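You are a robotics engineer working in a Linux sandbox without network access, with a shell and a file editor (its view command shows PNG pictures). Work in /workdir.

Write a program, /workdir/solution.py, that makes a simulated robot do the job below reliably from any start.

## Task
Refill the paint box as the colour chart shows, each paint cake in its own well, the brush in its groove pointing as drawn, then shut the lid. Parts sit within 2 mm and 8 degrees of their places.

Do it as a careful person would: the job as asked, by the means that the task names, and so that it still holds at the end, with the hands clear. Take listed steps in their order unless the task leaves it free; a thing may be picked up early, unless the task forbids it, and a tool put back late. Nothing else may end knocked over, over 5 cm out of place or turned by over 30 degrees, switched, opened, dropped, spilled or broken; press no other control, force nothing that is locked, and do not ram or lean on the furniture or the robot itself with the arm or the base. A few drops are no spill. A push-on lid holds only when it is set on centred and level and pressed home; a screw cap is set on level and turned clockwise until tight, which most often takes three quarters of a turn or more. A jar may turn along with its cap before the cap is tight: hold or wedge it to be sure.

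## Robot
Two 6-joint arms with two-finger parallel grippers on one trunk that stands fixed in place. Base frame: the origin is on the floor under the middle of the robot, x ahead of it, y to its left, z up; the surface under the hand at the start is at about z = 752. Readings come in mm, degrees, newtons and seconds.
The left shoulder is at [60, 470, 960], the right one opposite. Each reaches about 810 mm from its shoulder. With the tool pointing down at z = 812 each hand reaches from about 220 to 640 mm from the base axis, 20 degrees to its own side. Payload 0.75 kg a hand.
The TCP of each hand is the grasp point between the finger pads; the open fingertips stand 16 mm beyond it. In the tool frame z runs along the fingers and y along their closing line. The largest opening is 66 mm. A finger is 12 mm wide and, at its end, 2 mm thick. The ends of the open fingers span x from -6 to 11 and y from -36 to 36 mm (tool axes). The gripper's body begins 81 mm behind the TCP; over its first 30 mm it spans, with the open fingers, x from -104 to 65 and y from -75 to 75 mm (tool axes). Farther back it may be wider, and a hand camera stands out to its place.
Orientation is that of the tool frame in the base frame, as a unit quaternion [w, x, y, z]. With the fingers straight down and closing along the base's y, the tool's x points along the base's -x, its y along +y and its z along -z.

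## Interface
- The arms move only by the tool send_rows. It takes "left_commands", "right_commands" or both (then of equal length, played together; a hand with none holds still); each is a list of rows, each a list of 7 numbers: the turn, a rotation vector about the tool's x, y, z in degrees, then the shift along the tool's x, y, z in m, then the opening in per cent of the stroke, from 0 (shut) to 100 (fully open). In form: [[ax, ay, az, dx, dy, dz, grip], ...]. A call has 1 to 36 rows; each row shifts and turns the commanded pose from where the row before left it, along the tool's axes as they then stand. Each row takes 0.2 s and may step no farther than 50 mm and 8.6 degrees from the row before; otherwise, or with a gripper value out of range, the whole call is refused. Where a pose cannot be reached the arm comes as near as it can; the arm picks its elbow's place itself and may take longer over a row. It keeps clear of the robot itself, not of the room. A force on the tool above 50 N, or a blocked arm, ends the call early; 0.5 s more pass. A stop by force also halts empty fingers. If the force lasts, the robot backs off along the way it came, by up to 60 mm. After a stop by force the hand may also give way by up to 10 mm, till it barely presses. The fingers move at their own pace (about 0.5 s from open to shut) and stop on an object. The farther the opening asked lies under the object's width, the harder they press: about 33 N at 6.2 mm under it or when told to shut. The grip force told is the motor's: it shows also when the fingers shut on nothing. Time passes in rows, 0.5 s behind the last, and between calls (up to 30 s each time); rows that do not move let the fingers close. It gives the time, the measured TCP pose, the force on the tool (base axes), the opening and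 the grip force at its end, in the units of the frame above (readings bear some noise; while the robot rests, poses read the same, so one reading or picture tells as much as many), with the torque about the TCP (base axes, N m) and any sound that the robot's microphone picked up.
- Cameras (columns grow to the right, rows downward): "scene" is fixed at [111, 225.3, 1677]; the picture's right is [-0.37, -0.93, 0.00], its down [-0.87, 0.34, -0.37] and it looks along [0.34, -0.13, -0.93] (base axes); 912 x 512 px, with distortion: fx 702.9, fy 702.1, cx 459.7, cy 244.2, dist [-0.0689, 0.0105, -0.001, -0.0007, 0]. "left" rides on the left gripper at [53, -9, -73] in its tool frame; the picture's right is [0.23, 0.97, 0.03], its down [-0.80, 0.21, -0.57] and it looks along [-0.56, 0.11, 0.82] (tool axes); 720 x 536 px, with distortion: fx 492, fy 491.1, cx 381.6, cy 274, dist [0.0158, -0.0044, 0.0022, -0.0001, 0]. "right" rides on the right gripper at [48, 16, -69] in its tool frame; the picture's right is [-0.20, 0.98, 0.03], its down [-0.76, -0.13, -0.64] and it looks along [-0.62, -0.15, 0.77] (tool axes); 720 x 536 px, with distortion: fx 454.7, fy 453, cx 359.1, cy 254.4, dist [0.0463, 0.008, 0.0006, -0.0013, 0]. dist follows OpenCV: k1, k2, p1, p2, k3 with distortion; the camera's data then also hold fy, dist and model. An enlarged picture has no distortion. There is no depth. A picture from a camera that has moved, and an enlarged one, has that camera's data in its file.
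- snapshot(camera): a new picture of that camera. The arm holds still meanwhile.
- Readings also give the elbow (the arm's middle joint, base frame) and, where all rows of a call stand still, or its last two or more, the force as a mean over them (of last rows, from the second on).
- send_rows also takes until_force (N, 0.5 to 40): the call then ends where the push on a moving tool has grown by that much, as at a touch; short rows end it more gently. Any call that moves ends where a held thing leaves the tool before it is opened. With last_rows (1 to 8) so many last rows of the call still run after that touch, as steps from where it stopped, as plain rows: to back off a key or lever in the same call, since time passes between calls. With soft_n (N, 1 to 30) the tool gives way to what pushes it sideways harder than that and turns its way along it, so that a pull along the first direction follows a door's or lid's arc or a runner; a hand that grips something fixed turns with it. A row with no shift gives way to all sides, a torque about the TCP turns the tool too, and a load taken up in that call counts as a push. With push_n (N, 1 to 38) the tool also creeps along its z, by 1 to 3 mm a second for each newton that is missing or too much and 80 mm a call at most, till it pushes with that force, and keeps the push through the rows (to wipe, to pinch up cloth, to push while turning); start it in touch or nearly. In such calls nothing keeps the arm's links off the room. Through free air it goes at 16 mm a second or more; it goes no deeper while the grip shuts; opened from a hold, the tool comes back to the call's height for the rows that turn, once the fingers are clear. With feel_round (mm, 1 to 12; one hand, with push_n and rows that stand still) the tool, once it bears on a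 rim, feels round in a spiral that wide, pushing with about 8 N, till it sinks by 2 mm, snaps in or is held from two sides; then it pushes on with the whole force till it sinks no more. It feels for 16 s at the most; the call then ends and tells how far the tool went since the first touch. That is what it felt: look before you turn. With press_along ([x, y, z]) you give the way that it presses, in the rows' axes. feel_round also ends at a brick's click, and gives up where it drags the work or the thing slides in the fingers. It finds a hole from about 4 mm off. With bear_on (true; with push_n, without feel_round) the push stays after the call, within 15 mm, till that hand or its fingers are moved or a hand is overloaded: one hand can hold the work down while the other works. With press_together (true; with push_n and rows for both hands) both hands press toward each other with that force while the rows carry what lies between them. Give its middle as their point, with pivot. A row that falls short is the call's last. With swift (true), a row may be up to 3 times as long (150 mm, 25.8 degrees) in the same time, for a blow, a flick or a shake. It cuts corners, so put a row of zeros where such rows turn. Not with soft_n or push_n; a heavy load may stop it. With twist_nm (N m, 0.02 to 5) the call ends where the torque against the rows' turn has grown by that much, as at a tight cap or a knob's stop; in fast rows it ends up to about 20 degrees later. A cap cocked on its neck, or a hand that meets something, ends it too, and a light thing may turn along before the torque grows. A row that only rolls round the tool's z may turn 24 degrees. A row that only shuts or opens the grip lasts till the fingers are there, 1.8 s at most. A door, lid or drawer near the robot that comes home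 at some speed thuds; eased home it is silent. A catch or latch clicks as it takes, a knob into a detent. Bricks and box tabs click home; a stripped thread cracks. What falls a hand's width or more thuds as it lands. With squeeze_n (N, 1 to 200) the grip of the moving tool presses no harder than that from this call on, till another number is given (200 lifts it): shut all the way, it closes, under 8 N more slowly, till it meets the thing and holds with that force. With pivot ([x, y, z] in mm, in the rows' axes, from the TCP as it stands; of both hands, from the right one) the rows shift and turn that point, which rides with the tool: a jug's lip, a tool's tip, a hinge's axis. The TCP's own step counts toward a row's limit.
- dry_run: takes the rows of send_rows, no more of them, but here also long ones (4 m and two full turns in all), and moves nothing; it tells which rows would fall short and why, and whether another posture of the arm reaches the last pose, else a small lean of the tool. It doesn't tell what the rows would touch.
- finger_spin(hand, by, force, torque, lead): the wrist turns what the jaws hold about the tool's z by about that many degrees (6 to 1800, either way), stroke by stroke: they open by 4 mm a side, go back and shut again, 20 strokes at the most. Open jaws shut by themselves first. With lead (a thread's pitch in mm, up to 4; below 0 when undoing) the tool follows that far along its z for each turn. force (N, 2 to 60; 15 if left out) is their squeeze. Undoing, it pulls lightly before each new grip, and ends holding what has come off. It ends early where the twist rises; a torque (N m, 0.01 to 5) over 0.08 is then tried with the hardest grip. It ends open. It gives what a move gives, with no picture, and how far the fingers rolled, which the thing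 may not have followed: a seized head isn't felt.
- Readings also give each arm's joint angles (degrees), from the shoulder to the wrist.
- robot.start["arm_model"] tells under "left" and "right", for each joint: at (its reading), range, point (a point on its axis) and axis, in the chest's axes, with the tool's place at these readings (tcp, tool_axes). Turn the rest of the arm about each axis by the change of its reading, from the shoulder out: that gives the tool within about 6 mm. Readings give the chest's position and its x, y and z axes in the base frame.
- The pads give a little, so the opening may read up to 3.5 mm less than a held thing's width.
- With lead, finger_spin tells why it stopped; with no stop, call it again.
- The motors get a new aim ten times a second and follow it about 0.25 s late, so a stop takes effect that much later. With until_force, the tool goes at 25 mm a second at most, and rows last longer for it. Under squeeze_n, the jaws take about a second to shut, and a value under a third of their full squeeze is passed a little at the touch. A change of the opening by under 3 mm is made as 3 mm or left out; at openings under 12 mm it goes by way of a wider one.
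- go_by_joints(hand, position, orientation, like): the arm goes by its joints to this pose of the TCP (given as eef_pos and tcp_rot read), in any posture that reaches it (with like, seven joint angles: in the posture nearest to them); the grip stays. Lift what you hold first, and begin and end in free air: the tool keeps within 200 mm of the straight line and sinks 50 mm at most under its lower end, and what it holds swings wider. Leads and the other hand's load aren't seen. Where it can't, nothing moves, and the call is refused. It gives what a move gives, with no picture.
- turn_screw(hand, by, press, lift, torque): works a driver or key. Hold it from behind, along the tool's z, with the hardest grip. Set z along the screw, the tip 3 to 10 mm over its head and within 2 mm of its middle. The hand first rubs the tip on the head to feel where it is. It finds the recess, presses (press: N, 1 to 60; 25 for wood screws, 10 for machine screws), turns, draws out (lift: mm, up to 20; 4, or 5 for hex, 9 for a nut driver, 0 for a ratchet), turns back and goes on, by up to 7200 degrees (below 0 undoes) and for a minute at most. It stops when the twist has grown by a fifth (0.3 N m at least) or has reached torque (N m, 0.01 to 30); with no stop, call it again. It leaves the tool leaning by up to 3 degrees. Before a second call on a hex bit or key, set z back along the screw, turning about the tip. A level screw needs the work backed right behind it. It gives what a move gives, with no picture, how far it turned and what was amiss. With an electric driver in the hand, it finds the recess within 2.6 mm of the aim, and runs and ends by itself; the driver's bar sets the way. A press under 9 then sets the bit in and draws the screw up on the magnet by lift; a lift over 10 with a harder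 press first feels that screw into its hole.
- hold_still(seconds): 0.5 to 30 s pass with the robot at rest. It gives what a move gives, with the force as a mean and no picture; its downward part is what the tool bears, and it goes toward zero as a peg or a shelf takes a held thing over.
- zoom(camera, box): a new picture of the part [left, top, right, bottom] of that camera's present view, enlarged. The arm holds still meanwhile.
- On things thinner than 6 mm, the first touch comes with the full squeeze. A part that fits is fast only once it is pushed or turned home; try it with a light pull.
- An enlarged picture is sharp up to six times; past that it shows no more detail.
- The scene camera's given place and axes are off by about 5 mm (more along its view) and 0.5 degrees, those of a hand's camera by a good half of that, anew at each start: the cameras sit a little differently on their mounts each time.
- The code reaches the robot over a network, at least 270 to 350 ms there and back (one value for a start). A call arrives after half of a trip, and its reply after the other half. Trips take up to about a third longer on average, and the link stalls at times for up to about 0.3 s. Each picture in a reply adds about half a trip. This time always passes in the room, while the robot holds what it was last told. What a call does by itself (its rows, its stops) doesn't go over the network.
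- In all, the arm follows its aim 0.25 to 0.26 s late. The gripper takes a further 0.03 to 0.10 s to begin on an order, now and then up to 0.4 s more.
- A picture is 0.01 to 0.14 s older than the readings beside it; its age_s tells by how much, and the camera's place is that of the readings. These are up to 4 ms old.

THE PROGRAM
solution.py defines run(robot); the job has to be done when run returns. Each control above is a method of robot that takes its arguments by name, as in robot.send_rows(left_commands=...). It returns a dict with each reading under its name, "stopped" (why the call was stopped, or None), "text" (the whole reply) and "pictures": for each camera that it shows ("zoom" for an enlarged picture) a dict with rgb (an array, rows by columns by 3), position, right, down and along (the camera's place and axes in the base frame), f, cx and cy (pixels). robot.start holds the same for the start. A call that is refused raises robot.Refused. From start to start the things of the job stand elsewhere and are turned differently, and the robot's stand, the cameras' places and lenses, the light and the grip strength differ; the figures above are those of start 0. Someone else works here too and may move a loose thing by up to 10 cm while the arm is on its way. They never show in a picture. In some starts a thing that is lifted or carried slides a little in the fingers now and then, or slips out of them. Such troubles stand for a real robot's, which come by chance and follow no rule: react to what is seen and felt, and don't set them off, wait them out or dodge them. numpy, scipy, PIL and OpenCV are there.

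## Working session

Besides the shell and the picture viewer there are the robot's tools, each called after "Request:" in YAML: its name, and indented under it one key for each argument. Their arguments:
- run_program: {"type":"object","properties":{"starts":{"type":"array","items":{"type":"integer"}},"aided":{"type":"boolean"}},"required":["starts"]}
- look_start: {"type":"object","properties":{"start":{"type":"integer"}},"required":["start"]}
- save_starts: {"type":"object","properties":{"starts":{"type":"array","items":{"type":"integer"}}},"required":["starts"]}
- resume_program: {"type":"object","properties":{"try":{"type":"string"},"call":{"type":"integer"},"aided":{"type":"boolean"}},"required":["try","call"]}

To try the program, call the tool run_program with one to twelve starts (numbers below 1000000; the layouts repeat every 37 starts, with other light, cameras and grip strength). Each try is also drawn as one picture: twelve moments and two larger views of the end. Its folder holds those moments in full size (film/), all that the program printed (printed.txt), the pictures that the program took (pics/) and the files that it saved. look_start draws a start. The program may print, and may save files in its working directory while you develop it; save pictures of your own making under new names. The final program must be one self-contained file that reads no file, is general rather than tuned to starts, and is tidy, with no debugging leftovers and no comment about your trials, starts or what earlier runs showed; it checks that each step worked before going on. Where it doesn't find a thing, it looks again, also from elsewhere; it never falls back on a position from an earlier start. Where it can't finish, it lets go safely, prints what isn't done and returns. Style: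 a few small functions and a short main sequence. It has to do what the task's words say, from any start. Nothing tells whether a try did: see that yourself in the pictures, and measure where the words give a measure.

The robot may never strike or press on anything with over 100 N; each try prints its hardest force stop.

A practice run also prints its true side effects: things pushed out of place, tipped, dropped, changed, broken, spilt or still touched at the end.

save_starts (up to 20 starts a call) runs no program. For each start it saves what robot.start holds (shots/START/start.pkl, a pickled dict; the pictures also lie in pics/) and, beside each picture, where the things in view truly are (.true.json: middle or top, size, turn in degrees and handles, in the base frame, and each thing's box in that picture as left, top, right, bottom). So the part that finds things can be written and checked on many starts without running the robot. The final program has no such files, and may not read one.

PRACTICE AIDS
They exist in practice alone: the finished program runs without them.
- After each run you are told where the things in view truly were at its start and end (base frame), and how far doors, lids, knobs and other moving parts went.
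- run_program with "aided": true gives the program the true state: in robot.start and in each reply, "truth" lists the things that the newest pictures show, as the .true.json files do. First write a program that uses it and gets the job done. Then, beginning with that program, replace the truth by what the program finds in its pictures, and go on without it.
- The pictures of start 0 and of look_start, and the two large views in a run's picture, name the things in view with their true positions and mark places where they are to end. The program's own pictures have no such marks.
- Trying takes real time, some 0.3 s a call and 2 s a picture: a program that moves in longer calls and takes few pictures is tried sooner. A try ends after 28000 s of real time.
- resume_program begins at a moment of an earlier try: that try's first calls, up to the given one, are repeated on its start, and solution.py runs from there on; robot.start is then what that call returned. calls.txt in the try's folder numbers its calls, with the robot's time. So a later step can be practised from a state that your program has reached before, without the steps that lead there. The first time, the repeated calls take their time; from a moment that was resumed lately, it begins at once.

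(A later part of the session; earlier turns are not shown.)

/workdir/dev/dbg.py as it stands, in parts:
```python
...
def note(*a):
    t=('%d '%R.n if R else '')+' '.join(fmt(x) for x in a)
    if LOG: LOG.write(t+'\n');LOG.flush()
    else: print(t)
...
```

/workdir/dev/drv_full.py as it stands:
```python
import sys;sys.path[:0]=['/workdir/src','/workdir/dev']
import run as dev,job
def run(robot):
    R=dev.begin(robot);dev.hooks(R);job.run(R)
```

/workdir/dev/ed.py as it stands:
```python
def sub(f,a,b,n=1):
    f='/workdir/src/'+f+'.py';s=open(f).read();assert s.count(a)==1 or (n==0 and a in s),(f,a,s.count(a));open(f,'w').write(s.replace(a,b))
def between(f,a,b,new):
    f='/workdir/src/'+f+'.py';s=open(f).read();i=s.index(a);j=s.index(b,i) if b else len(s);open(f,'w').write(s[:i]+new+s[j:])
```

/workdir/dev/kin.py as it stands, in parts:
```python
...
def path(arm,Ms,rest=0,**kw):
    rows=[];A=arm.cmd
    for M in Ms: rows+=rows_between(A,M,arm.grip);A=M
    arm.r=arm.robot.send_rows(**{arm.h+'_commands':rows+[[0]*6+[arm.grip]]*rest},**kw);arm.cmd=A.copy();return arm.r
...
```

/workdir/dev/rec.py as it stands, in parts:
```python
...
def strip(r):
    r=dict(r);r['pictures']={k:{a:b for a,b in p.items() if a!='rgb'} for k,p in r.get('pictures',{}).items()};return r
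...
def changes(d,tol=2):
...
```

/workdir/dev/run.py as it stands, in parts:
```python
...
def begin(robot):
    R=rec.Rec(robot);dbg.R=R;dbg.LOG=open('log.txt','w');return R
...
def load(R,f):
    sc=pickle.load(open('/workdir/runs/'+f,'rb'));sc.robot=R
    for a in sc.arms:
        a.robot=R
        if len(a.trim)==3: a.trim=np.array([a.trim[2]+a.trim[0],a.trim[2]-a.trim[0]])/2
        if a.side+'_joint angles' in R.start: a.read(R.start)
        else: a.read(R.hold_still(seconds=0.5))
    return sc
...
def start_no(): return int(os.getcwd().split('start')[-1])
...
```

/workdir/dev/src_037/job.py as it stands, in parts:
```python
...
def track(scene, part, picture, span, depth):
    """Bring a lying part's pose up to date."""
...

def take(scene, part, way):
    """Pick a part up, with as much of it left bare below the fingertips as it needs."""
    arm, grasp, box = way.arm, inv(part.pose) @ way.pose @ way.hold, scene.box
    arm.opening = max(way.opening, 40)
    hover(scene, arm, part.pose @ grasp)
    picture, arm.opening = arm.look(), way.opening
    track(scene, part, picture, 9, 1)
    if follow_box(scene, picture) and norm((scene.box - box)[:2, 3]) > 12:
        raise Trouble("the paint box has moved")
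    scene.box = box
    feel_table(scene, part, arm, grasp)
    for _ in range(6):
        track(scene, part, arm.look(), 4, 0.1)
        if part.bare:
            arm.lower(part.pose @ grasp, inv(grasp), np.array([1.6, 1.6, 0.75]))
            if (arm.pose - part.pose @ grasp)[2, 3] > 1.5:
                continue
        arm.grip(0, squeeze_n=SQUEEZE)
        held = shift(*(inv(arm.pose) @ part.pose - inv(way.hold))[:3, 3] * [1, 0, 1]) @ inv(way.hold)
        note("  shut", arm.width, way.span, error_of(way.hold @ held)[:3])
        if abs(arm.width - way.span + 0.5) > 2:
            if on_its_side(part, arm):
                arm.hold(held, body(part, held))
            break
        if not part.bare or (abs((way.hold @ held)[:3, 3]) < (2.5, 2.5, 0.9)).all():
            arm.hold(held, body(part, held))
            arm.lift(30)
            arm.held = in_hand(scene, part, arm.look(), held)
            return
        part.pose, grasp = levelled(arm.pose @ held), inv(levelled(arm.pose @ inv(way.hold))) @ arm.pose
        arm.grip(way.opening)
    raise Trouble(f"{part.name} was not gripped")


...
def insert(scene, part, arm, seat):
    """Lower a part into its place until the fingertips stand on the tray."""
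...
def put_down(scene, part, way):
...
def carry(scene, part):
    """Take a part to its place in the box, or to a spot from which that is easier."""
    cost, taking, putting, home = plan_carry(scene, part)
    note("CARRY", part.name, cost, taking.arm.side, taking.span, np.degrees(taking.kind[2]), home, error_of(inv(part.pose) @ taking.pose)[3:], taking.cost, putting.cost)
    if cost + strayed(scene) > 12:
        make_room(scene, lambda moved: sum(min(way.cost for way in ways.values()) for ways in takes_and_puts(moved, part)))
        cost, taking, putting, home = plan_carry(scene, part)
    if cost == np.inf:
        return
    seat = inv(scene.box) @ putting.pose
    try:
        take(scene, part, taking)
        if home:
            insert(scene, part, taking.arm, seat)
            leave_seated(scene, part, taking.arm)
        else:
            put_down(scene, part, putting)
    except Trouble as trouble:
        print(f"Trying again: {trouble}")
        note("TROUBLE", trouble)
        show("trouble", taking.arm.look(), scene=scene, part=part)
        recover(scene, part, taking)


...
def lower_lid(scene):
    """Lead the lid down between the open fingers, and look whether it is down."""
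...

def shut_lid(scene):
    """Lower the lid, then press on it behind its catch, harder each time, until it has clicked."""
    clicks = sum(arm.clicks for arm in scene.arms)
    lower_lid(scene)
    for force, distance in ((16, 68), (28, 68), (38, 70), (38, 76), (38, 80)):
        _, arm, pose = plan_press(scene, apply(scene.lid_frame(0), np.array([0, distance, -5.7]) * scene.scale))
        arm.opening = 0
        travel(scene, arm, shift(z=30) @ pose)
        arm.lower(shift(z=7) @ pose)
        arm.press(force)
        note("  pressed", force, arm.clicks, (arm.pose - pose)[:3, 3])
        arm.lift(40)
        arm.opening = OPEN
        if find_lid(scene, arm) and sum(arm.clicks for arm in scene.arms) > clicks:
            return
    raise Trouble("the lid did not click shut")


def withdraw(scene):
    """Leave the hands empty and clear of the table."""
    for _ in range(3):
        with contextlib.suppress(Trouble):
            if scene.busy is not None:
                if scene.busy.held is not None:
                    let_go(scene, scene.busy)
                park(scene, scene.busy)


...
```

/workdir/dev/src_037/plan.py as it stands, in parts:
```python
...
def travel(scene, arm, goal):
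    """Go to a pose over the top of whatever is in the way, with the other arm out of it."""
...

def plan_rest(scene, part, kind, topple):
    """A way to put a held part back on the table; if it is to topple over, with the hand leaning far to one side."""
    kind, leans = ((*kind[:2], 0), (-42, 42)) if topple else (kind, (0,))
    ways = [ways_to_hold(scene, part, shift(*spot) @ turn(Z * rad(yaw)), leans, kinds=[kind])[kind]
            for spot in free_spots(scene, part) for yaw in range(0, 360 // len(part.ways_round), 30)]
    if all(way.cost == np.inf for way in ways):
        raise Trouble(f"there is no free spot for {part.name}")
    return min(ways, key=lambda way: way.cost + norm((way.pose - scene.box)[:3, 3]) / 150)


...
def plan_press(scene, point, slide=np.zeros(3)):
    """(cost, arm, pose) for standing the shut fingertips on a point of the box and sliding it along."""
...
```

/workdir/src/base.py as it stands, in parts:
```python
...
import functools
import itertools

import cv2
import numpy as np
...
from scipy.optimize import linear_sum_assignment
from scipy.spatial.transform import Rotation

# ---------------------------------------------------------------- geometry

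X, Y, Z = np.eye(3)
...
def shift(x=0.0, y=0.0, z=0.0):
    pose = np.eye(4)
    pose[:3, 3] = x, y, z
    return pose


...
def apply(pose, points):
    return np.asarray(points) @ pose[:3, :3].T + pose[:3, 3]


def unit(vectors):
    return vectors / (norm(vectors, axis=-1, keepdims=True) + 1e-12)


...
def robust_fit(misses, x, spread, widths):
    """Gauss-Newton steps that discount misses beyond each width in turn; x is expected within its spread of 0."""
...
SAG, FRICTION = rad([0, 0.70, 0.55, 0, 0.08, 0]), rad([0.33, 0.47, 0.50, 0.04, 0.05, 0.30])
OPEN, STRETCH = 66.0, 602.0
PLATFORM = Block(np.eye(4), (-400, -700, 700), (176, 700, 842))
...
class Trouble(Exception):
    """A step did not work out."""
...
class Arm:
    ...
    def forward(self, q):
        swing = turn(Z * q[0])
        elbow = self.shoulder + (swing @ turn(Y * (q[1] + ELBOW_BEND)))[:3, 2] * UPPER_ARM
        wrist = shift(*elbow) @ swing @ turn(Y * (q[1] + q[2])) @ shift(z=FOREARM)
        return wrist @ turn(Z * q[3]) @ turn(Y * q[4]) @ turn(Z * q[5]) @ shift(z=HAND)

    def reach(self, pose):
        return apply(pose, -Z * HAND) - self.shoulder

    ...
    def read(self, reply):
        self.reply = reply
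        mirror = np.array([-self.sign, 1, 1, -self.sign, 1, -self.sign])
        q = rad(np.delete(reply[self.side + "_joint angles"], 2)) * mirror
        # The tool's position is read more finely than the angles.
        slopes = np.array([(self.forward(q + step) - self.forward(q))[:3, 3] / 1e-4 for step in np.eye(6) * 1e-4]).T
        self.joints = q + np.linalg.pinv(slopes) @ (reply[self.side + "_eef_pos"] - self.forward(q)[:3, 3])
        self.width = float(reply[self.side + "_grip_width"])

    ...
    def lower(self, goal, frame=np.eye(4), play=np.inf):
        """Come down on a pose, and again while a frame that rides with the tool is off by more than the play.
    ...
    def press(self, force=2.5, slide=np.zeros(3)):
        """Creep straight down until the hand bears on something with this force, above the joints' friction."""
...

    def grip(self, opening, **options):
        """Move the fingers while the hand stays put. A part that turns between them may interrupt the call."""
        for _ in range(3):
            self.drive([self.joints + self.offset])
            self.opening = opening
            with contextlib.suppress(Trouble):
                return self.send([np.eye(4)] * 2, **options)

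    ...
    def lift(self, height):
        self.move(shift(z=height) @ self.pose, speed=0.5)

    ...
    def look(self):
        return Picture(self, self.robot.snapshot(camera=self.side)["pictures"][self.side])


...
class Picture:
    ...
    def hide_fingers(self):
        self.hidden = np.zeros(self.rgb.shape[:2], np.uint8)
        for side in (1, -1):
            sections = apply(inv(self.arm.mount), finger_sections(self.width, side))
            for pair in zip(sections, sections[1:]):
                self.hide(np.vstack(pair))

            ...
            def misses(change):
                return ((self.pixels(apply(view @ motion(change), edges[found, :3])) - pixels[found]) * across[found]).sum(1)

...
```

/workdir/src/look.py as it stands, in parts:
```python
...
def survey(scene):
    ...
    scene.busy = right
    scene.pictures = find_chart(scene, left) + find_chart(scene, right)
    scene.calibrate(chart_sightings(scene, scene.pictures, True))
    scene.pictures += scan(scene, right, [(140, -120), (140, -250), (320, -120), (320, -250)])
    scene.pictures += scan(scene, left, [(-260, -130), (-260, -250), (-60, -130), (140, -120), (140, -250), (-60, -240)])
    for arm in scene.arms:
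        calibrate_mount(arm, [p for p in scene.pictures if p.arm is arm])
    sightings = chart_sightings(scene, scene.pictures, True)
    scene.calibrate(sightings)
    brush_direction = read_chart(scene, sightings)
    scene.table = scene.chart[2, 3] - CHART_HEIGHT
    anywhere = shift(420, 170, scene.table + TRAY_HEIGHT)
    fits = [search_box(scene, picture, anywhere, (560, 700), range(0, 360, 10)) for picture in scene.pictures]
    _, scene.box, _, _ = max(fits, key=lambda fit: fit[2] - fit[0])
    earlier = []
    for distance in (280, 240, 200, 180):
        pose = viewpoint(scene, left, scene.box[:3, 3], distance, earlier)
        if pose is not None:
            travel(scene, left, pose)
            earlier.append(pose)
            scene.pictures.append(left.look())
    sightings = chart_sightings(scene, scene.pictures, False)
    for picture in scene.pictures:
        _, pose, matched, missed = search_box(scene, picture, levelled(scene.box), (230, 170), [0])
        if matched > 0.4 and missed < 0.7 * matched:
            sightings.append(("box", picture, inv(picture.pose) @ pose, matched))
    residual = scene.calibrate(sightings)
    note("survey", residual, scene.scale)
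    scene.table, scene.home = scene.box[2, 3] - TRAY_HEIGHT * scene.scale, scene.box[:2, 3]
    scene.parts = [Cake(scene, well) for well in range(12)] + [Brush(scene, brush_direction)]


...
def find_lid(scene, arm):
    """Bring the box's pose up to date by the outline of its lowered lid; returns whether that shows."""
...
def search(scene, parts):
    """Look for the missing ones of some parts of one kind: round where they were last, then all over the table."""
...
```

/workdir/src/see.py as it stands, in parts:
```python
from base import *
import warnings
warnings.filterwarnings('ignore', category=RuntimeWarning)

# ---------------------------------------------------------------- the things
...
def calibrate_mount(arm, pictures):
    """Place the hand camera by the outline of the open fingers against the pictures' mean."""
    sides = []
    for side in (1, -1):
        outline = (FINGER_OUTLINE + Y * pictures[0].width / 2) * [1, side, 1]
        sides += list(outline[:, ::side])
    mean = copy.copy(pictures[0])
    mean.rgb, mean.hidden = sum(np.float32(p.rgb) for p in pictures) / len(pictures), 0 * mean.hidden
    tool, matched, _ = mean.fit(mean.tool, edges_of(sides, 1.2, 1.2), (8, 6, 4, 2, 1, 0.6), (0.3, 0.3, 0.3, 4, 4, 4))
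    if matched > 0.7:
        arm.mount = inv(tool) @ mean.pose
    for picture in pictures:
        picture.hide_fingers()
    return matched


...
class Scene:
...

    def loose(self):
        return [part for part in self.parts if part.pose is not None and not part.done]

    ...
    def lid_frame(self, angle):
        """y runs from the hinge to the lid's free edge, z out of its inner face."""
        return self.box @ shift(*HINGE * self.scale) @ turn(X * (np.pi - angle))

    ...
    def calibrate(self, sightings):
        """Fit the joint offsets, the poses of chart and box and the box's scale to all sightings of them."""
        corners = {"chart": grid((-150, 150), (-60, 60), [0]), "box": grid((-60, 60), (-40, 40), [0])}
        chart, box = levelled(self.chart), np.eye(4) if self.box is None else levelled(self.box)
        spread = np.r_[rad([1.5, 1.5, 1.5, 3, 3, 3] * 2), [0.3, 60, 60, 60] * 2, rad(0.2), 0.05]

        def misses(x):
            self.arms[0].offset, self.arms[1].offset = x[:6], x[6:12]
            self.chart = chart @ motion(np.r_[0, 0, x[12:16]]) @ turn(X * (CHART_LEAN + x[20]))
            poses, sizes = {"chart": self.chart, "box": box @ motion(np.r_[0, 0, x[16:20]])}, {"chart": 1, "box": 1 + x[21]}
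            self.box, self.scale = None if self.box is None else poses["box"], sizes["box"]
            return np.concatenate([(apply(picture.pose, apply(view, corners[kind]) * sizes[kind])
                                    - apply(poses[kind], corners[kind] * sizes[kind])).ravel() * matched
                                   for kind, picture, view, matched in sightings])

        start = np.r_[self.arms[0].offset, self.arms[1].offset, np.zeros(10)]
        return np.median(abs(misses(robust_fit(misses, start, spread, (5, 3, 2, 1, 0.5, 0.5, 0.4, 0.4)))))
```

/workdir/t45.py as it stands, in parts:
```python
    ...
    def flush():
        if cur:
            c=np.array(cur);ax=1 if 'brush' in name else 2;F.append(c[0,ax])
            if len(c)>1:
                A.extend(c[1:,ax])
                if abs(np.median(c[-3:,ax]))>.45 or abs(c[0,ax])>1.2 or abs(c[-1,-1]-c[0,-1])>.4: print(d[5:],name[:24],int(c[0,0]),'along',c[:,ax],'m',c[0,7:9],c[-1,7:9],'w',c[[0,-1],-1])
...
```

Request:
resume_program:
  try: "037_start47"
  call: 851
  aided: true

```text
start 47: the program ran to its end; ended at 1774 s after 37 calls; force stops 0; side effects: none; picture: runs/039_start47/film.png
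truly, at the start (base frame, mm): watercolour paint box middle [539.0, 110.0, 757.0], turned -114.0 degrees; light green paint cake middle [492.0, -142.0, 752.0], turned 54.0 degrees; white paint cake middle [377.0, -154.0, 752.0], turned 12.0 degrees; dark green paint cake middle [431.0, -56.0, 752.0], turned 174.0 degrees; yellow paint cake middle [495.0, -99.0, 752.0], turned 24.0 degrees; ochre paint cake middle [517.0, -207.0, 752.0], turned -59.0 degrees; scarlet paint cake middle [471.0, -41.0, 752.0], turned 152.0 degrees; light brown paint cake middle [360.0, -207.0, 752.0], turned 174.0 degrees; crimson paint cake middle [469.0, -218.0, 752.0], turned -107.0 degrees; dark brown paint cake middle [447.0, -114.0, 752.0], turned 88.0 degrees; bright blue paint cake middle [518.0, -44.0, 752.0], turned 104.0 degrees; black paint cake middle [415.0, -213.0, 752.0], turned 45.0 degrees; dark blue paint cake middle [516.0, -281.0, 752.0], turned -86.0 degrees; pocket paintbrush middle [537.0, 235.0, 751.0], turned 147.0 degrees; paint box lid middle [472.0, 139.0, 803.0], turned to 122.0 degrees (shut 0.0, open 122.0); colour chart middle [694.0, 30.0, 884.0], turned -103.0 degrees
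truly, at the end (base frame, mm): watercolour paint box middle [564.0, 92.0, 757.0], turned -112.0 degrees; paint box lid middle [566.0, 91.0, 770.0], turned to -0.0 degrees (shut 0.0, open 122.0); colour chart middle [695.0, 30.0, 884.0], turned -103.0 degrees; pencil middle [835.0, 304.0, 753.0], turned -16.0 degrees; sponge middle [593.0, -447.0, 767.0]; rinsing bowl middle [597.0, -602.0, 778.0], turned -62.0 degrees; bauble card middle [841.0, 392.0, 749.0], turned -111.0 degrees
truly, parts that move: paint box lid turns from 0 (shut) to 122 (open) degrees: 122 at the start, -0 to 122 on the way, -0 at the end
8 k1.2 Frad 9.9 Fz 7.5 drad 0.4 dz -0.4 tilt 0.34 reach 570 clicks 0 None
14 k1.2 Frad 13.9 Fz 13.4 drad -0.1 dz -0.9 tilt 0.34 reach 570 clicks 0 None
20 k1.2 Frad 15.4 Fz 19.0 drad -0.5 dz -1.4 tilt 0.34 reach 570 clicks 0 None
26 k1.2 Frad 13.2 Fz 28.2 drad -0.7 dz -4.1 tilt 0.34 reach 570 clicks 1 None
32 k1.2 Frad 15.5 Fz 33.9 drad -1.1 dz -4.4 tilt 0.34 reach 570 clicks 1 None
38 k1.2 Frad 15.5 Fz 42.0 drad -1.3 dz -4.7 tilt 0.34 reach 570 clicks 1 None
box 3.1
8 k0.8 Frad 11.4 Fz 8.7 drad 1.5 dz -0.0 tilt 0.37 reach 572 clicks 1 None
14 k0.8 Frad 10.2 Fz 13.1 drad 1.1 dz -0.1 tilt 0.37 reach 572 clicks 1 None
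20 k0.8 Frad 5.3 Fz 19.5 drad 1.2 dz -0.3 tilt 0.37 reach 572 clicks 1 None
26 k0.8 Frad 4.1 Fz 27.8 drad 2.2 dz -0.5 tilt 0.37 reach 572 clicks 1 None
32 k0.8 Frad 4.9 Fz 34.5 drad 4.7 dz -0.5 tilt 0.37 reach 572 clicks 1 None
38 k0.8 Frad 4.5 Fz 42.1 drad 8.1 dz -0.6 tilt 0.37 reach 572 clicks 1 None
box 12.8
```

```bash
cd /workdir; cat > /tmp/e.py <<'E'
import sys;sys.path.insert(0,'dev')
from ed import *
sub('base','OPEN, STRETCH = 66.0, 602.0','STIFFNESS = np.array([43, 265, 227, 78, 37, 10]) * 1000.0  # N mm per radian\nOPEN, STRETCH = 66.0, 602.0')
sub('base','''        slopes = np.array([(self.forward(q + step) - self.forward(q))[:3, 3] / 1e-4 for step in np.eye(6) * 1e-4]).T
        self.joints = q + np.linalg.pinv(slopes) @''','''        self.joints = q + np.linalg.pinv(self.slopes(q)) @''')
sub('base','''    def reach(self, pose):''','''    def slopes(self, q):
        """How the tool's position changes with each joint."""
        return np.array([(self.forward(q + step) - self.forward(q))[:3, 3] / 1e-4 for step in np.eye(6) * 1e-4]).T

    def reach(self, pose):''')
sub('base','''    def grip(self, opening, **options):''','''    def press_harder(self, force, increase):
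        """Raise the force of a press, drawing the aim back by as much as the soft arm would give sideways."""
        slopes = self.slopes(self.joints)
        self.press(force, -increase * slopes @ (slopes[2] / STIFFNESS) * [1, 1, 0])

    def grip(self, opening, **options):''')
between('job','def shut_lid(scene):','def withdraw','''def shut_lid(scene):
    """Lower the lid, then press on it behind its catch, harder step by step, until it has clicked."""
    before = scene.clicks()
    lower_lid(scene)
    for distance in (75, 79, 82):
        _, arm, pose = plan_press(scene, apply(scene.lid_frame(0), np.array([0, distance, -5.7]) * scene.scale))
        arm.opening = 0
        travel(scene, arm, shift(z=30) @ pose)
        arm.lower(shift(z=7) @ pose, play=np.array([2.5, 2.5, 4]))
        with contextlib.suppress(Trouble):
            arm.press()
            for force in range(8, 39, 6):
                if scene.clicks() == before:
                    arm.press_harder(force, 6)
                    note("  pressed", force, arm.clicks, (arm.pose - pose)[:3, 3])
        arm.lift(40)
        arm.opening = OPEN
        if find_lid(scene, arm) and scene.clicks() > before:
            return
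    raise Trouble("the lid did not click shut")


''')
sub('see','''    def loose(self):''','''    def clicks(self):
        return sum(arm.clicks for arm in self.arms)

    def loose(self):''')
E
python /tmp/e.py
cat > solution.py <<'E'
import sys;sys.path[:0]=['/workdir/src','/workdir/dev']
from run import *
def run(robot):
    R=begin(robot);scene=load(R,{72:'037',6:'032'}[start_no()]+'_start%d/scene_full.pkl'%start_no());scene.home=scene.box[:2,3];shut_lid(scene)
    _, arm, pose = plan_press(scene, apply(scene.lid_frame(0), np.array([0, 82, -5.7]) * scene.scale))
    arm.opening = 0
    travel(scene, arm, shift(z=30) @ pose)
    arm.lower(shift(z=7) @ pose);arm.press();p0=arm.pose;u=np.r_[unit(arm.reach(pose)[:2]),0]
    for force in (8,14,20,26,32,38):
        with contextlib.suppress(Trouble): arm.press_harder(force,6)
        F=np.array(arm.reply[arm.side+'_ft_force']);d=(arm.pose-p0)[:3,3];b=scene.box
        print('%d Frad %.1f Fz %.1f drad %.1f dz %.1f tilt %.2f reach %.0f clicks %d %s'%(force,F@u,F[2],d@u,d[2],pose[:3,2]@u,norm(arm.reach(pose)),arm.clicks,arm.reply['stopped']))
    arm.lift(40);arm.opening = OPEN;find_lid(scene,arm);print('box %.1f'%((scene.box-b)[:3,3]@u))
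E
grep "SAVED full" runs/037_start72/log.txt runs/032_start6/log.txt
```

```text
runs/037_start72/log.txt:707 SAVED full
runs/032_start6/log.txt:663 SAVED full
```

Request:
resume_program:
  try: "037_start72"
  call: 707
  aided: true

```text
start 72: the program ran to its end; ended at 1457 s after 35 calls; force stops 0; side effects: none; picture: runs/040_start72/film.png
truly, at the start (base frame, mm): watercolour paint box middle [389.0, 74.0, 759.0], turned 75.0 degrees; light green paint cake middle [355.0, -278.0, 754.0], turned 59.0 degrees; white paint cake middle [315.0, -58.0, 754.0], turned 135.0 degrees; dark green paint cake middle [260.0, -230.0, 754.0], turned -116.0 degrees; yellow paint cake middle [379.0, -157.0, 754.0], turned -163.0 degrees; ochre paint cake middle [232.0, -251.0, 754.0], turned 68.0 degrees; scarlet paint cake middle [343.0, -84.0, 754.0], turned 103.0 degrees; light brown paint cake middle [316.0, -151.0, 754.0], turned -146.0 degrees; crimson paint cake middle [334.0, -210.0, 754.0], turned -66.0 degrees; dark brown paint cake middle [395.0, -74.0, 754.0], turned -132.0 degrees; bright blue paint cake middle [275.0, -101.0, 754.0], turned 52.0 degrees; black paint cake middle [279.0, -185.0, 754.0], turned -120.0 degrees; dark blue paint cake middle [297.0, -241.0, 754.0], turned -3.0 degrees; pocket paintbrush middle [448.0, 289.0, 753.0], turned -3.0 degrees; paint box lid middle [461.0, 55.0, 806.0], turned to 122.0 degrees (shut 0.0, open 122.0); colour chart middle [562.0, 6.0, 886.0], turned -103.0 degrees
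truly, at the end (base frame, mm): watercolour paint box middle [402.0, 71.0, 759.0], turned 75.0 degrees; paint box lid middle [399.0, 71.0, 773.0], turned to -0.0 degrees (shut 0.0, open 122.0); colour chart middle [562.0, 6.0, 886.0], turned -103.0 degrees; rinsing bowl middle [480.0, -609.0, 781.0], turned -122.0 degrees; sponge middle [517.0, -433.0, 768.0]; felt pen middle [669.0, 233.0, 758.0], turned -105.0 degrees; pencil middle [695.0, 258.0, 755.0], turned -10.0 degrees; felt pen cap middle [717.0, 220.0, 758.0], turned -105.0 degrees; thick wash brush middle [676.0, -467.0, 847.0], turned 83.0 degrees; fine paintbrush middle [672.0, -498.0, 839.0], turned -158.0 degrees; bauble card middle [645.0, 380.0, 751.0], turned -103.0 degrees; round paintbrush middle [699.0, -485.0, 844.0], turned -35.0 degrees
truly, parts that move: paint box lid turns from 0 (shut) to 122 (open) degrees: 122 at the start, -0 to 122 on the way, -0 at the end
8 Frad 6.3 Fz 10.0 drad 1.1 dz -0.2 tilt 0.00 reach 494 clicks 1 None
14 Frad 6.4 Fz 14.9 drad 0.9 dz -0.3 tilt 0.00 reach 494 clicks 1 None
20 Frad 5.4 Fz 20.8 drad 0.5 dz -0.4 tilt 0.00 reach 494 clicks 1 None
26 Frad 5.3 Fz 28.7 drad 0.4 dz -0.5 tilt 0.00 reach 494 clicks 1 None
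32 Frad 5.8 Fz 35.4 drad 0.4 dz -0.5 tilt 0.00 reach 494 clicks 1 None
38 Frad 6.8 Fz 41.4 drad 0.4 dz -0.2 tilt 0.00 reach 494 clicks 1 None
box 2.2
```

```bash
cd /workdir; cat > /tmp/e.py <<'E'
import sys;sys.path.insert(0,'dev')
from ed import *
sub('job','''def take(scene, part, way):
    """Pick a part up, with as much of it left bare below the fingertips as it needs."""''','''def take(scene, part, way, regrips):
    """Pick a part up; returns whether as much of it is left bare below the fingertips as it needs to go into the box."""''')
sub('job','''    for _ in range(6):
        track(scene, part, arm.look(), 4, 0.1)''','''    for attempt in range(7):
        track(scene, part, arm.look(), 4, 0.1)''')
sub('job','''        if not part.bare or (abs((way.hold @ held)[:3, 3]) < (2.5, 2.5, 0.9)).all():
''','''        neat = not part.bare or (abs((way.hold @ held)[:3, 3]) < (2.5, 2.5, 0.9)).all()
        if neat or attempt >= regrips:
''')
sub('job','''arm.look(), held)
            return
''','''arm.look(), held)
            return neat
''')
sub('job','''        take(scene, part, taking)
        if home:
''','''        if take(scene, part, taking, 3 if home else 0) and home:
''')
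sub('job','''            put_down(scene, part, putting)
''','''            put_down(scene, part, plan_rest(scene, part, taking.kind) if home else putting)
''')
sub('plan','def plan_rest(scene, part, kind, topple):','def plan_rest(scene, part, kind, topple=False):')
sub('plan','way.cost + norm((way.pose - scene.box)[:3, 3]) / 150)','way.cost + norm((way.pose - scene.box)[:3, 3]) / 150 + norm(way.arm.reach(way.pose @ way.hold)) / 100)')
E
python /tmp/e.py; awk '$1>=880 && $1<=895' runs/037_start64/log.txt | cut -c1-150 | grep -v settle; python - <<'E'
import sys;sys.path.insert(0,'/workdir/dev')
import rec,io,contextlib
b=io.StringIO()
with contextlib.redirect_stdout(b): rec.changes('/workdir/runs/037_start64',8)
print('\n'.join(l[:120] for l in b.getvalue().split('\n') if 'crimson' in l)[:900])
E
```

```text
887    press 6.30 [-4.20 -6.70 6.40] 0.00
887   FLUSH 0.04 0.00 [1.29 0.40 -0.19]
889 RESULT paint cake 12 [-0.33 1.03 10.00] yaw -1 tilt 0 box [390.0, 140.0, 751.0] 149
889 SAVED 889
889 CARRY paint cake 4 2.00 right 25.83 0.00 False [-0.00 -0.00 -0.00] 0.00 0.00
891   track [0.77 0.22 -0.01 0.63] 0.88 0.12 0.25 0.75
891   box [-0.00 0.00 0.00 -0.00 -0.00 -0.00] 0.00 0.00 1.00
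891   BOX SEARCH [41.47 -131.90 2.17 -0.67 0.13 -169.62] 0.00 0.14 0.04
893   track [-2.60 -2.60 0.00 4.44] 0.00 1.00 0.49 0.04
893 TROUBLE paint cake 4 is not where it was
891 -> 892 crimson paint cake [439.0, -197.0, 746.0] [476.0, -151.0, 746.0] -165.0 0 L [ 296.00  473.00 1021.00] R [ 443
964 -> 965 crimson paint cake [476.0, -151.0, 746.0] [475.0, -152.0, 774.0] -165.0 0 L [ 296.00  473.00 1019.00] R [ 470
966 -> 967 crimson paint cake [475.0, -152.0, 774.0] [299.0, 2.0, 785.0] 1.0 1 L [ 296.00  473.00 1019.00] R [307.00  -3
967 -> 968 crimson paint cake [299.0, 2.0, 785.0] [296.0, 4.0, 774.0] 0.0 1 L [ 296.00  473.00 1019.00] R [305.00  -1.00
968 -> 969 crimson paint cake [296.0, 4.0, 774.0] [298.0, 3.0, 753.0] 0.0 1 L [ 296.00  473.00 1019.00] R [306.00  -2.00
986 -> 987 crimson paint cake [298.0, 2.0, 746.0] [297.0, 3.0, 775.0] 0.0 0 L [300.00   9.00 792.00] R [ 296.00 -469.00 
988 -> 989 crimson paint cake [297.0, 3.0, 775.0] [413.0, 124.0, 874.0] -31.0 0 L [416.00 129.00 890.00] R [ 296.00 -469
990 -> 991 crimson paint cake [413.0, 124.0, 874.0] [
```

```bash
cd /workdir; cat > dev/build.py <<'E'
import re,sys
HEAD='''"""Refill a watercolour box as its colour chart shows, lay the brush in its groove and shut the lid.

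Both arms and their hand cameras are first calibrated on the chart and the box. Each part is then found by its
shape and colour, picked up, lined up over its place by sight, lowered by touch and felt to lie flush.
"""

'''
parts=[]
for f in ['base','see','plan','look','job']:
    L=[l for l in open(f'/workdir/src/{f}.py').read().split('\n') if not re.match(r'\s*(note|show)\(|from (base|see|plan|look|dbg) import',l)]
    parts.append('\n'.join(L).strip('\n'))
s=HEAD+'\n\n\n'.join(parts)+'\n'
assert not re.search(r'\b(note|show)\(',s)
compile(s,'solution.py','exec')
open(sys.argv[1] if sys.argv[1:] else '/workdir/solution.py','w').write(s)
E
cat > /tmp/e.py <<'E'
import sys;sys.path.insert(0,'dev')
from ed import *
sub('see',"import warnings\nwarnings.filterwarnings('ignore', category=RuntimeWarning)\n","")
sub('base',"import itertools\n","import itertools\nimport warnings\n")
sub('base',"import Rotation\n","import Rotation\n\nwarnings.filterwarnings(\"ignore\", category=RuntimeWarning)  # NaN stands for what a picture does not show\n")
sub('look','''    residual = scene.calibrate(sightings)
    note("survey", residual, scene.scale)
''','''    scene.calibrate(sightings)
    note("survey", scene.scale)
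''')
sub('see','''        return np.median(abs(misses(robust_fit(misses, start, spread, (5, 3, 2, 1, 0.5, 0.5, 0.4, 0.4)))))''','''        misses(robust_fit(misses, start, spread, (5, 3, 2, 1, 0.5, 0.5, 0.4, 0.4)))''')
sub('see','''        def misses(x):
            self.arms''','''        def misses(x):
            """Adopt these values, and tell how far the sightings then lie from the things."""
            self.arms''')
sub('see','''        picture.hide_fingers()
    return matched
''','''        picture.hide_fingers()
''')
E
python /tmp/e.py; python dev/build.py /tmp/sol.py; python -m pyflakes /tmp/sol.py 2>&1 | head; wc /tmp/sol.py; awk 'length>135' /tmp/sol.py | wc -l; cp dev/drv_full.py solution.py
```

```text
python3.13: No module named pyflakes
 1535  9604 75430 /tmp/sol.py
2
```

Request:
run_program:
  starts: [64,149,163,167,170,174,176,181]
  aided: true

```text
start 64: the program ran to its end; ended at 1520 s after 817 calls; force stops 0; side effects: none; picture: runs/041_start64/film.png
truly, at the start (base frame, mm): watercolour paint box middle [386.0, 138.0, 751.0], turned 149.0 degrees; light green paint cake middle [448.0, -56.0, 746.0], turned 14.0 degrees; white paint cake middle [377.0, -42.0, 746.0], turned -166.0 degrees; dark green paint cake middle [378.0, -128.0, 746.0], turned -167.0 degrees; yellow paint cake middle [300.0, -76.0, 746.0], turned 10.0 degrees; ochre paint cake middle [335.0, -53.0, 746.0], turned -37.0 degrees; scarlet paint cake middle [384.0, -87.0, 746.0], turned -130.0 degrees; light brown paint cake middle [448.0, -9.0, 746.0], turned -14.0 degrees; crimson paint cake middle [439.0, -197.0, 746.0], turned -141.0 degrees; dark brown paint cake middle [438.0, -133.0, 746.0], turned -170.0 degrees; bright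 blue paint cake middle [344.0, -99.0, 746.0], turned -73.0 degrees; black paint cake middle [374.0, -192.0, 746.0], turned 160.0 degrees; dark blue paint cake middle [331.0, -181.0, 746.0], turned -66.0 degrees; pocket paintbrush middle [330.0, 300.0, 745.0], turned 128.0 degrees; paint box lid middle [422.0, 198.0, 795.0], turned to 122.0 degrees (shut 0.0, open 122.0); sponge middle [550.0, -325.0, 761.0]
truly, at the end (base frame, mm): watercolour paint box middle [384.0, 145.0, 751.0], turned 148.0 degrees; sponge middle [550.0, -325.0, 761.0]; bauble card middle [591.0, 516.0, 743.0], turned -99.0 degrees; rinsing bowl middle [633.0, -443.0, 772.0], turned -109.0 degrees; paint box lid middle [383.0, 143.0, 764.0], turned to -0.0 degrees (shut 0.0, open 122.0); felt pen middle [638.0, 348.0, 750.0], turned -94.0 degrees
truly, parts that move: paint box lid turns from 0 (shut) to 122 (open) degrees: 122 at the start, -0 to 122 on the way, -0 at the end
Trying again: paint cake 1 is not where it was

start 149: the program ran to its end; ended at 1507 s after 783 calls; force stops 0; side effects: none; picture: runs/041_start149/film.png
truly, at the start (base frame, mm): watercolour paint box middle [348.0, 253.0, 752.0], turned 26.0 degrees; light green paint cake middle [350.0, 42.0, 746.0], turned 107.0 degrees; white paint cake middle [395.0, -15.0, 746.0], turned 70.0 degrees; dark green paint cake middle [449.0, -70.0, 746.0], turned -45.0 degrees; yellow paint cake middle [389.0, 80.0, 746.0], turned -27.0 degrees; ochre paint cake middle [451.0, 62.0, 746.0], turned 38.0 degrees; scarlet paint cake middle [514.0, 13.0, 746.0], turned -50.0 degrees; light brown paint cake middle [465.0, -6.0, 746.0], turned -17.0 degrees; crimson paint cake middle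 [403.0, -111.0, 746.0], turned 178.0 degrees; dark brown paint cake middle [539.0, -39.0, 746.0], turned 32.0 degrees; bright blue paint cake middle [500.0, -116.0, 746.0], turned 105.0 degrees; black paint cake middle [506.0, 51.0, 746.0], turned 143.0 degrees; dark blue paint cake middle [344.0, 101.0, 746.0], turned -128.0 degrees; pocket paintbrush middle [287.0, 490.0, 745.0], turned 147.0 degrees; colour chart middle [573.0, 259.0, 878.0], turned -75.0 degrees; paint box lid middle [382.0, 183.0, 801.0], turned to 122.0 degrees (shut 0.0, open 122.0)
truly, at the end (base frame, mm): watercolour paint box middle [349.0, 255.0, 752.0], turned 26.0 degrees; paint box lid middle [348.0, 258.0, 766.0], turned to -0.0 degrees (shut 0.0, open 122.0); felt pen middle [563.0, 509.0, 750.0], turned -78.0 degrees; colour chart middle [573.0, 259.0, 878.0], turned -75.0 degrees; bauble card middle [504.0, 667.0, 743.0], turned -63.0 degrees; pencil middle [580.0, 566.0, 747.0], turned 2.0 degrees; felt pen cap middle [610.0, 520.0, 750.0], turned -78.0 degrees; plain gift card middle [427.0, 754.0, 743.0], turned -123.0 degrees
truly, parts that move: paint box lid turns from 0 (shut) to 122 (open) degrees: 122 at the start, -0 to 122 on the way, -0 at the end

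start 163: the program ran to its end; ended at 1308 s after 677 calls; force stops 0; side effects: none; picture: runs/041_start163/film.png
truly, at the start (base frame, mm): watercolour paint box middle [331.0, 146.0, 748.0], turned 147.0 degrees; light green paint cake middle [341.0, -88.0, 744.0], turned -128.0 degrees; white paint cake middle [360.0, -182.0, 744.0], turned 52.0 degrees; dark green paint cake middle [326.0, -201.0, 744.0], turned -166.0 degrees; yellow paint cake middle [229.0, -57.0, 744.0], turned -108.0 degrees; ochre paint cake middle [304.0, -163.0, 744.0], turned 160.0 degrees; scarlet paint cake middle [316.0, -47.0, 744.0], turned -12.0 degrees; light brown paint cake middle [261.0, 8.0, 744.0], turned -14.0 degrees; crimson paint cake middle [342.0, -122.0, 744.0], turned 62.0 degrees; dark brown paint cake middle [383.0, -27.0, 744.0], turned -18.0 degrees; bright blue paint cake middle [236.0, 65.0, 744.0], turned -137.0 degrees; black paint cake middle [296.0, 18.0, 744.0], turned -2.0 degrees; dark blue paint cake middle [341.0, 14.0, 744.0], turned -22.0 degrees; pocket paintbrush middle [266.0, 357.0, 742.0], turned 82.0 degrees; paint box lid middle [369.0, 205.0, 792.0], turned to 122.0 degrees (shut 0.0, open 122.0); colour chart middle [515.0, 129.0, 875.0], turned -96.0 degrees
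truly, at the end (base frame, mm): watercolour paint box middle [340.0, 139.0, 748.0], turned 149.0 degrees; rinsing bowl middle [480.0, -499.0, 772.0], turned -114.0 degrees; sponge middle [522.0, -364.0, 758.0]; bauble card middle [570.0, 528.0, 741.0], turned -131.0 degrees; paint box lid middle [339.0, 137.0, 761.0], turned to -0.0 degrees (shut 0.0, open 122.0); rubber stamp middle [664.0, 478.0, 779.0], turned -108.0 degrees; plain gift card middle [594.0, 654.0, 741.0], turned -101.0 degrees; colour chart middle [515.0, 129.0, 875.0], turned -96.0 degrees
truly, parts that move: paint box lid turns from 0 (shut) to 122 (open) degrees: 122 at the start, -0 to 122 on the way, -0 at the end
Trying again: paint cake 11 is not where it was
Trying again: the left arm was stopped: stopped in row 1 (left hand): the held thing left the tool; the commanded pose is now the measured one

start 167: the program ran to its end; ended at 1420 s after 754 calls; force stops 0; side effects: none; picture: runs/041_start167/film.png
truly, at the start (base frame, mm): watercolour paint box middle [304.0, 271.0, 766.0], turned -147.0 degrees; light green paint cake middle [340.0, -45.0, 761.0], turned -148.0 degrees; white paint cake middle [350.0, -139.0, 761.0], turned -6.0 degrees; dark green paint cake middle [434.0, 33.0, 761.0], turned 128.0 degrees; yellow paint cake middle [404.0, -59.0, 761.0], turned 11.0 degrees; ochre paint cake middle [357.0, 127.0, 761.0], turned 27.0 degrees; scarlet paint cake middle [345.0, 31.0, 761.0], turned 57.0 degrees; light brown paint cake middle [375.0, -13.0, 761.0], turned -17.0 degrees; crimson paint cake middle [372.0, -89.0, 761.0], turned 32.0 degrees; dark brown paint cake middle [473.0, -41.0, 761.0], turned 62.0 degrees; bright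 blue paint cake middle [422.0, -94.0, 761.0], turned -56.0 degrees; black paint cake middle [423.0, 101.0, 761.0], turned -21.0 degrees; dark blue paint cake middle [311.0, 50.0, 761.0], turned 133.0 degrees; pocket paintbrush middle [236.0, 438.0, 759.0], turned -117.0 degrees; colour chart middle [513.0, 245.0, 892.0], turned -77.0 degrees; paint box lid middle [262.0, 336.0, 814.0], turned to 122.0 degrees (shut 0.0, open 122.0)
truly, at the end (base frame, mm): watercolour paint box middle [306.0, 272.0, 766.0], turned -147.0 degrees; light green paint cake middle [269.0, 232.0, 768.0], turned -146.0 degrees; white paint cake middle [251.0, 261.0, 768.0], turned -146.0 degrees; dark green paint cake middle [287.0, 244.0, 768.0], turned -147.0 degrees; yellow paint cake middle [268.0, 272.0, 768.0], turned -147.0 degrees; ochre paint cake middle [304.0, 256.0, 768.0], turned 33.0 degrees; scarlet paint cake middle [287.0, 284.0, 768.0], turned -147.0 degrees; light brown paint cake middle [321.0, 268.0, 768.0], turned 33.0 degrees; crimson paint cake middle [303.0, 294.0, 768.0], turned -147.0 degrees; dark brown paint cake middle [339.0, 279.0, 768.0], turned -146.0 degrees; bright blue paint cake middle [321.0, 307.0, 768.0], turned 34.0 degrees; black paint cake middle [358.0, 290.0, 768.0], turned 33.0 degrees; dark blue paint cake middle [339.0, 317.0, 768.0], turned -147.0 degrees; pocket paintbrush middle [235.0, 438.0, 759.0], turned -117.0 degrees; paint box lid middle [264.0, 336.0, 814.0], turned to 122.0 degrees (shut 0.0, open 122.0); pencil middle [526.0, 549.0, 762.0], turned 17.0 degrees
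truly, parts that move: paint box lid turns from 0 (shut) to 122 (open) degrees: 122 at the start, 122 to 122 on the way, 122 at the end
Trying again: the brush was not gripped
Trying again: the brush was not gripped
Trying again: the brush was not gripped
Trying again: the brush was not gripped
Trying again: the brush was not gripped
Trying again: the brush was not gripped
Not done: the lid stays open without the brush

start 170: the program ran to its end; ended at 1291 s after 666 calls; force stops 0; side effects: none; picture: runs/041_start170/film.png
truly, at the start (base frame, mm): watercolour paint box middle [366.0, 229.0, 760.0], turned 9.0 degrees; light green paint cake middle [370.0, -77.0, 754.0], turned -94.0 degrees; white paint cake middle [347.0, -13.0, 754.0], turned 6.0 degrees; dark green paint cake middle [477.0, -98.0, 754.0], turned -109.0 degrees; yellow paint cake middle [363.0, 79.0, 754.0], turned 137.0 degrees; ochre paint cake middle [412.0, 60.0, 754.0], turned -51.0 degrees; scarlet paint cake middle [492.0, -37.0, 754.0], turned 19.0 degrees; light brown paint cake middle [476.0, 18.0, 754.0], turned -102.0 degrees; crimson paint cake middle [488.0, 108.0, 754.0], turned -176.0 degrees; dark brown paint cake middle [399.0, -13.0, 754.0], turned -94.0 degrees; bright blue paint cake middle [440.0, -51.0, 754.0], turned -126.0 degrees; black paint cake middle [384.0, -140.0, 754.0], turned 136.0 degrees; dark blue paint cake middle [457.0, 90.0, 754.0], turned -170.0 degrees; pocket paintbrush middle [380.0, 353.0, 753.0], turned -26.0 degrees; paint box lid middle [378.0, 149.0, 810.0], turned to 122.0 degrees (shut 0.0, open 122.0); colour chart middle [579.0, 225.0, 885.0], turned -78.0 degrees
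truly, at the end (base frame, mm): watercolour paint box middle [362.0, 227.0, 760.0], turned 10.0 degrees; paint box lid middle [362.0, 229.0, 774.0], turned to -0.0 degrees (shut 0.0, open 122.0); felt pen middle [582.0, 475.0, 757.0], turned -80.0 degrees; bauble card middle [526.0, 617.0, 751.0], turned -74.0 degrees; plain gift card middle [472.0, 727.0, 751.0], turned -81.0 degrees; colour chart middle [579.0, 225.0, 885.0], turned -78.0 degrees; rubber stamp middle [609.0, 608.0, 789.0], turned -53.0 degrees; pencil middle [626.0, 528.0, 755.0], turned -13.0 degrees
truly, parts that move: paint box lid turns from 0 (shut) to 122 (open) degrees: 122 at the start, -0 to 122 on the way, -0 at the end

start 174: the program ran to its end; ended at 1596 s after 824 calls; force stops 0; side effects: none; picture: runs/041_start174/film.png
truly, at the start (base frame, mm): watercolour paint box middle [391.0, 130.0, 767.0], turned 148.0 degrees; light green paint cake middle [296.0, -196.0, 762.0], turned 123.0 degrees; white paint cake middle [312.0, -42.0, 762.0], turned -114.0 degrees; dark green paint cake middle [350.0, -1.0, 762.0], turned 87.0 degrees; yellow paint cake middle [369.0, -71.0, 762.0], turned 156.0 degrees; ochre paint cake middle [411.0, -105.0, 762.0], turned 129.0 degrees; scarlet paint cake middle [342.0, -143.0, 762.0], turned -55.0 degrees; light brown paint cake middle [288.0, -136.0, 762.0], turned 125.0 degrees; crimson paint cake middle [348.0, -216.0, 762.0], turned -117.0 degrees; dark brown paint cake middle [399.0, -166.0, 762.0], turned -86.0 degrees; bright blue paint cake middle [302.0, -82.0, 762.0], turned -134.0 degrees; black paint cake middle [441.0, -181.0, 762.0], turned 158.0 degrees; dark blue paint cake middle [476.0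, -233.0, 762.0], turned 117.0 degrees; pocket paintbrush middle [397.0, 287.0, 761.0], turned -84.0 degrees; paint box lid middle [429.0, 191.0, 812.0], turned to 122.0 degrees (shut 0.0, open 122.0); colour chart middle [578.0, 98.0, 894.0], turned -95.0 degrees
truly, at the end (base frame, mm): watercolour paint box middle [389.0, 125.0, 767.0], turned 147.0 degrees; rinsing bowl middle [534.0, -522.0, 790.0], turned -40.0 degrees; bauble card middle [620.0, 480.0, 759.0], turned -95.0 degrees; paint box lid middle [388.0, 123.0, 780.0], turned to -0.0 degrees (shut 0.0, open 122.0); felt pen middle [653.0, 337.0, 766.0], turned -97.0 degrees
truly, parts that move: paint box lid turns from 0 (shut) to 122 (open) degrees: 122 at the start, -0 to 122 on the way, -0 at the end
Trying again: paint cake 8 is not where it was

start 176: the program ran to its end; ended at 1556 s after 806 calls; force stops 0; side effects: none; picture: runs/041_start176/film.png
truly, at the start (base frame, mm): watercolour paint box middle [469.0, 144.0, 768.0], turned 57.0 degrees; light green paint cake middle [487.0, -155.0, 764.0], turned 144.0 degrees; white paint cake middle [447.0, -114.0, 764.0], turned -7.0 degrees; dark green paint cake middle [389.0, 24.0, 764.0], turned 104.0 degrees; yellow paint cake middle [396.0, -73.0, 764.0], turned 161.0 degrees; ochre paint cake middle [347.0, -172.0, 764.0], turned -117.0 degrees; scarlet paint cake middle [386.0, -128.0, 764.0], turned 40.0 degrees; light brown paint cake middle [486.0, -13.0, 764.0], turned -144.0 degrees; crimson paint cake middle [418.0, -4.0, 764.0], turned 66.0 degrees; dark brown paint cake middle [444.0, -164.0, 764.0], turned -164.0 degrees; bright blue paint cake middle [365.0, -34.0, 764.0], turned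 -116.0 degrees; black paint cake middle [416.0, -172.0, 764.0], turned -159.0 degrees; dark blue paint cake middle [441.0, 43.0, 764.0], turned -142.0 degrees; pocket paintbrush middle [482.0, 299.0, 762.0], turned -131.0 degrees; paint box lid middle [529.0, 105.0, 813.0], turned to 122.0 degrees (shut 0.0, open 122.0); colour chart middle [631.0, 92.0, 895.0], turned -103.0 degrees
truly, at the end (base frame, mm): watercolour paint box middle [452.0, 163.0, 768.0], turned 55.0 degrees; rinsing bowl middle [587.0, -535.0, 790.0], turned -91.0 degrees; paint box lid middle [450.0, 164.0, 781.0], turned to -0.0 degrees (shut 0.0, open 122.0); sponge middle [617.0, -308.0, 777.0]
truly, parts that move: paint box lid turns from 0 (shut) to 122 (open) degrees: 122 at the start, -0 to 122 on the way, -0 at the end
Trying again: the paint box has moved

start 181: the program ran to its end; ended at 1489 s after 734 calls; force stops 0; side effects: none; picture: runs/041_start181/film.png
truly, at the start (base frame, mm): watercolour paint box middle [369.0, 64.0, 763.0], turned -76.0 degrees; light green paint cake middle [367.0, -107.0, 757.0], turned -14.0 degrees; white paint cake middle [275.0, -49.0, 757.0], turned -70.0 degrees; dark green paint cake middle [302.0, -296.0, 757.0], turned 143.0 degrees; yellow paint cake middle [248.0, -151.0, 757.0], turned 75.0 degrees; ochre paint cake middle [269.0, -104.0, 757.0], turned -133.0 degrees; scarlet paint cake middle [365.0, -233.0, 757.0], turned 13.0 degrees; light brown paint cake middle [235.0, -238.0, 757.0], turned -70.0 degrees; crimson paint cake middle [359.0, -164.0, 757.0], turned -30.0 degrees; dark brown paint cake middle [338.0, -245.0, 757.0], turned -168.0 degrees; bright blue paint cake middle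 [260.0, -283.0, 757.0], turned 45.0 degrees; black paint cake middle [286.0, -201.0, 757.0], turned -64.0 degrees; dark blue paint cake middle [405.0, -235.0, 757.0], turned 89.0 degrees; pocket paintbrush middle [383.0, 294.0, 756.0], turned 22.0 degrees; paint box lid middle [292.0, 44.0, 812.0], turned to 122.0 degrees (shut 0.0, open 122.0); colour chart middle [548.0, -8.0, 889.0], turned -103.0 degrees
truly, at the end (base frame, mm): watercolour paint box middle [373.0, 67.0, 763.0], turned -75.0 degrees; sponge middle [492.0, -477.0, 771.0]; rinsing bowl middle [462.0, -640.0, 782.0], turned -94.0 degrees; round paintbrush middle [665.0, -521.0, 849.0], turned -144.0 degrees; bauble card middle [629.0, 384.0, 754.0], turned -158.0 degrees; measuring jug middle [634.0, -666.0, 826.0], turned 22.0 degrees; flowered water mug middle [640.0, -322.0, 806.0], turned -122.0 degrees
truly, parts that move: paint box lid turns from 0 (shut) to 122 (open) degrees: 122 at the start, -0 to 122 on the way, -0 at the end
```

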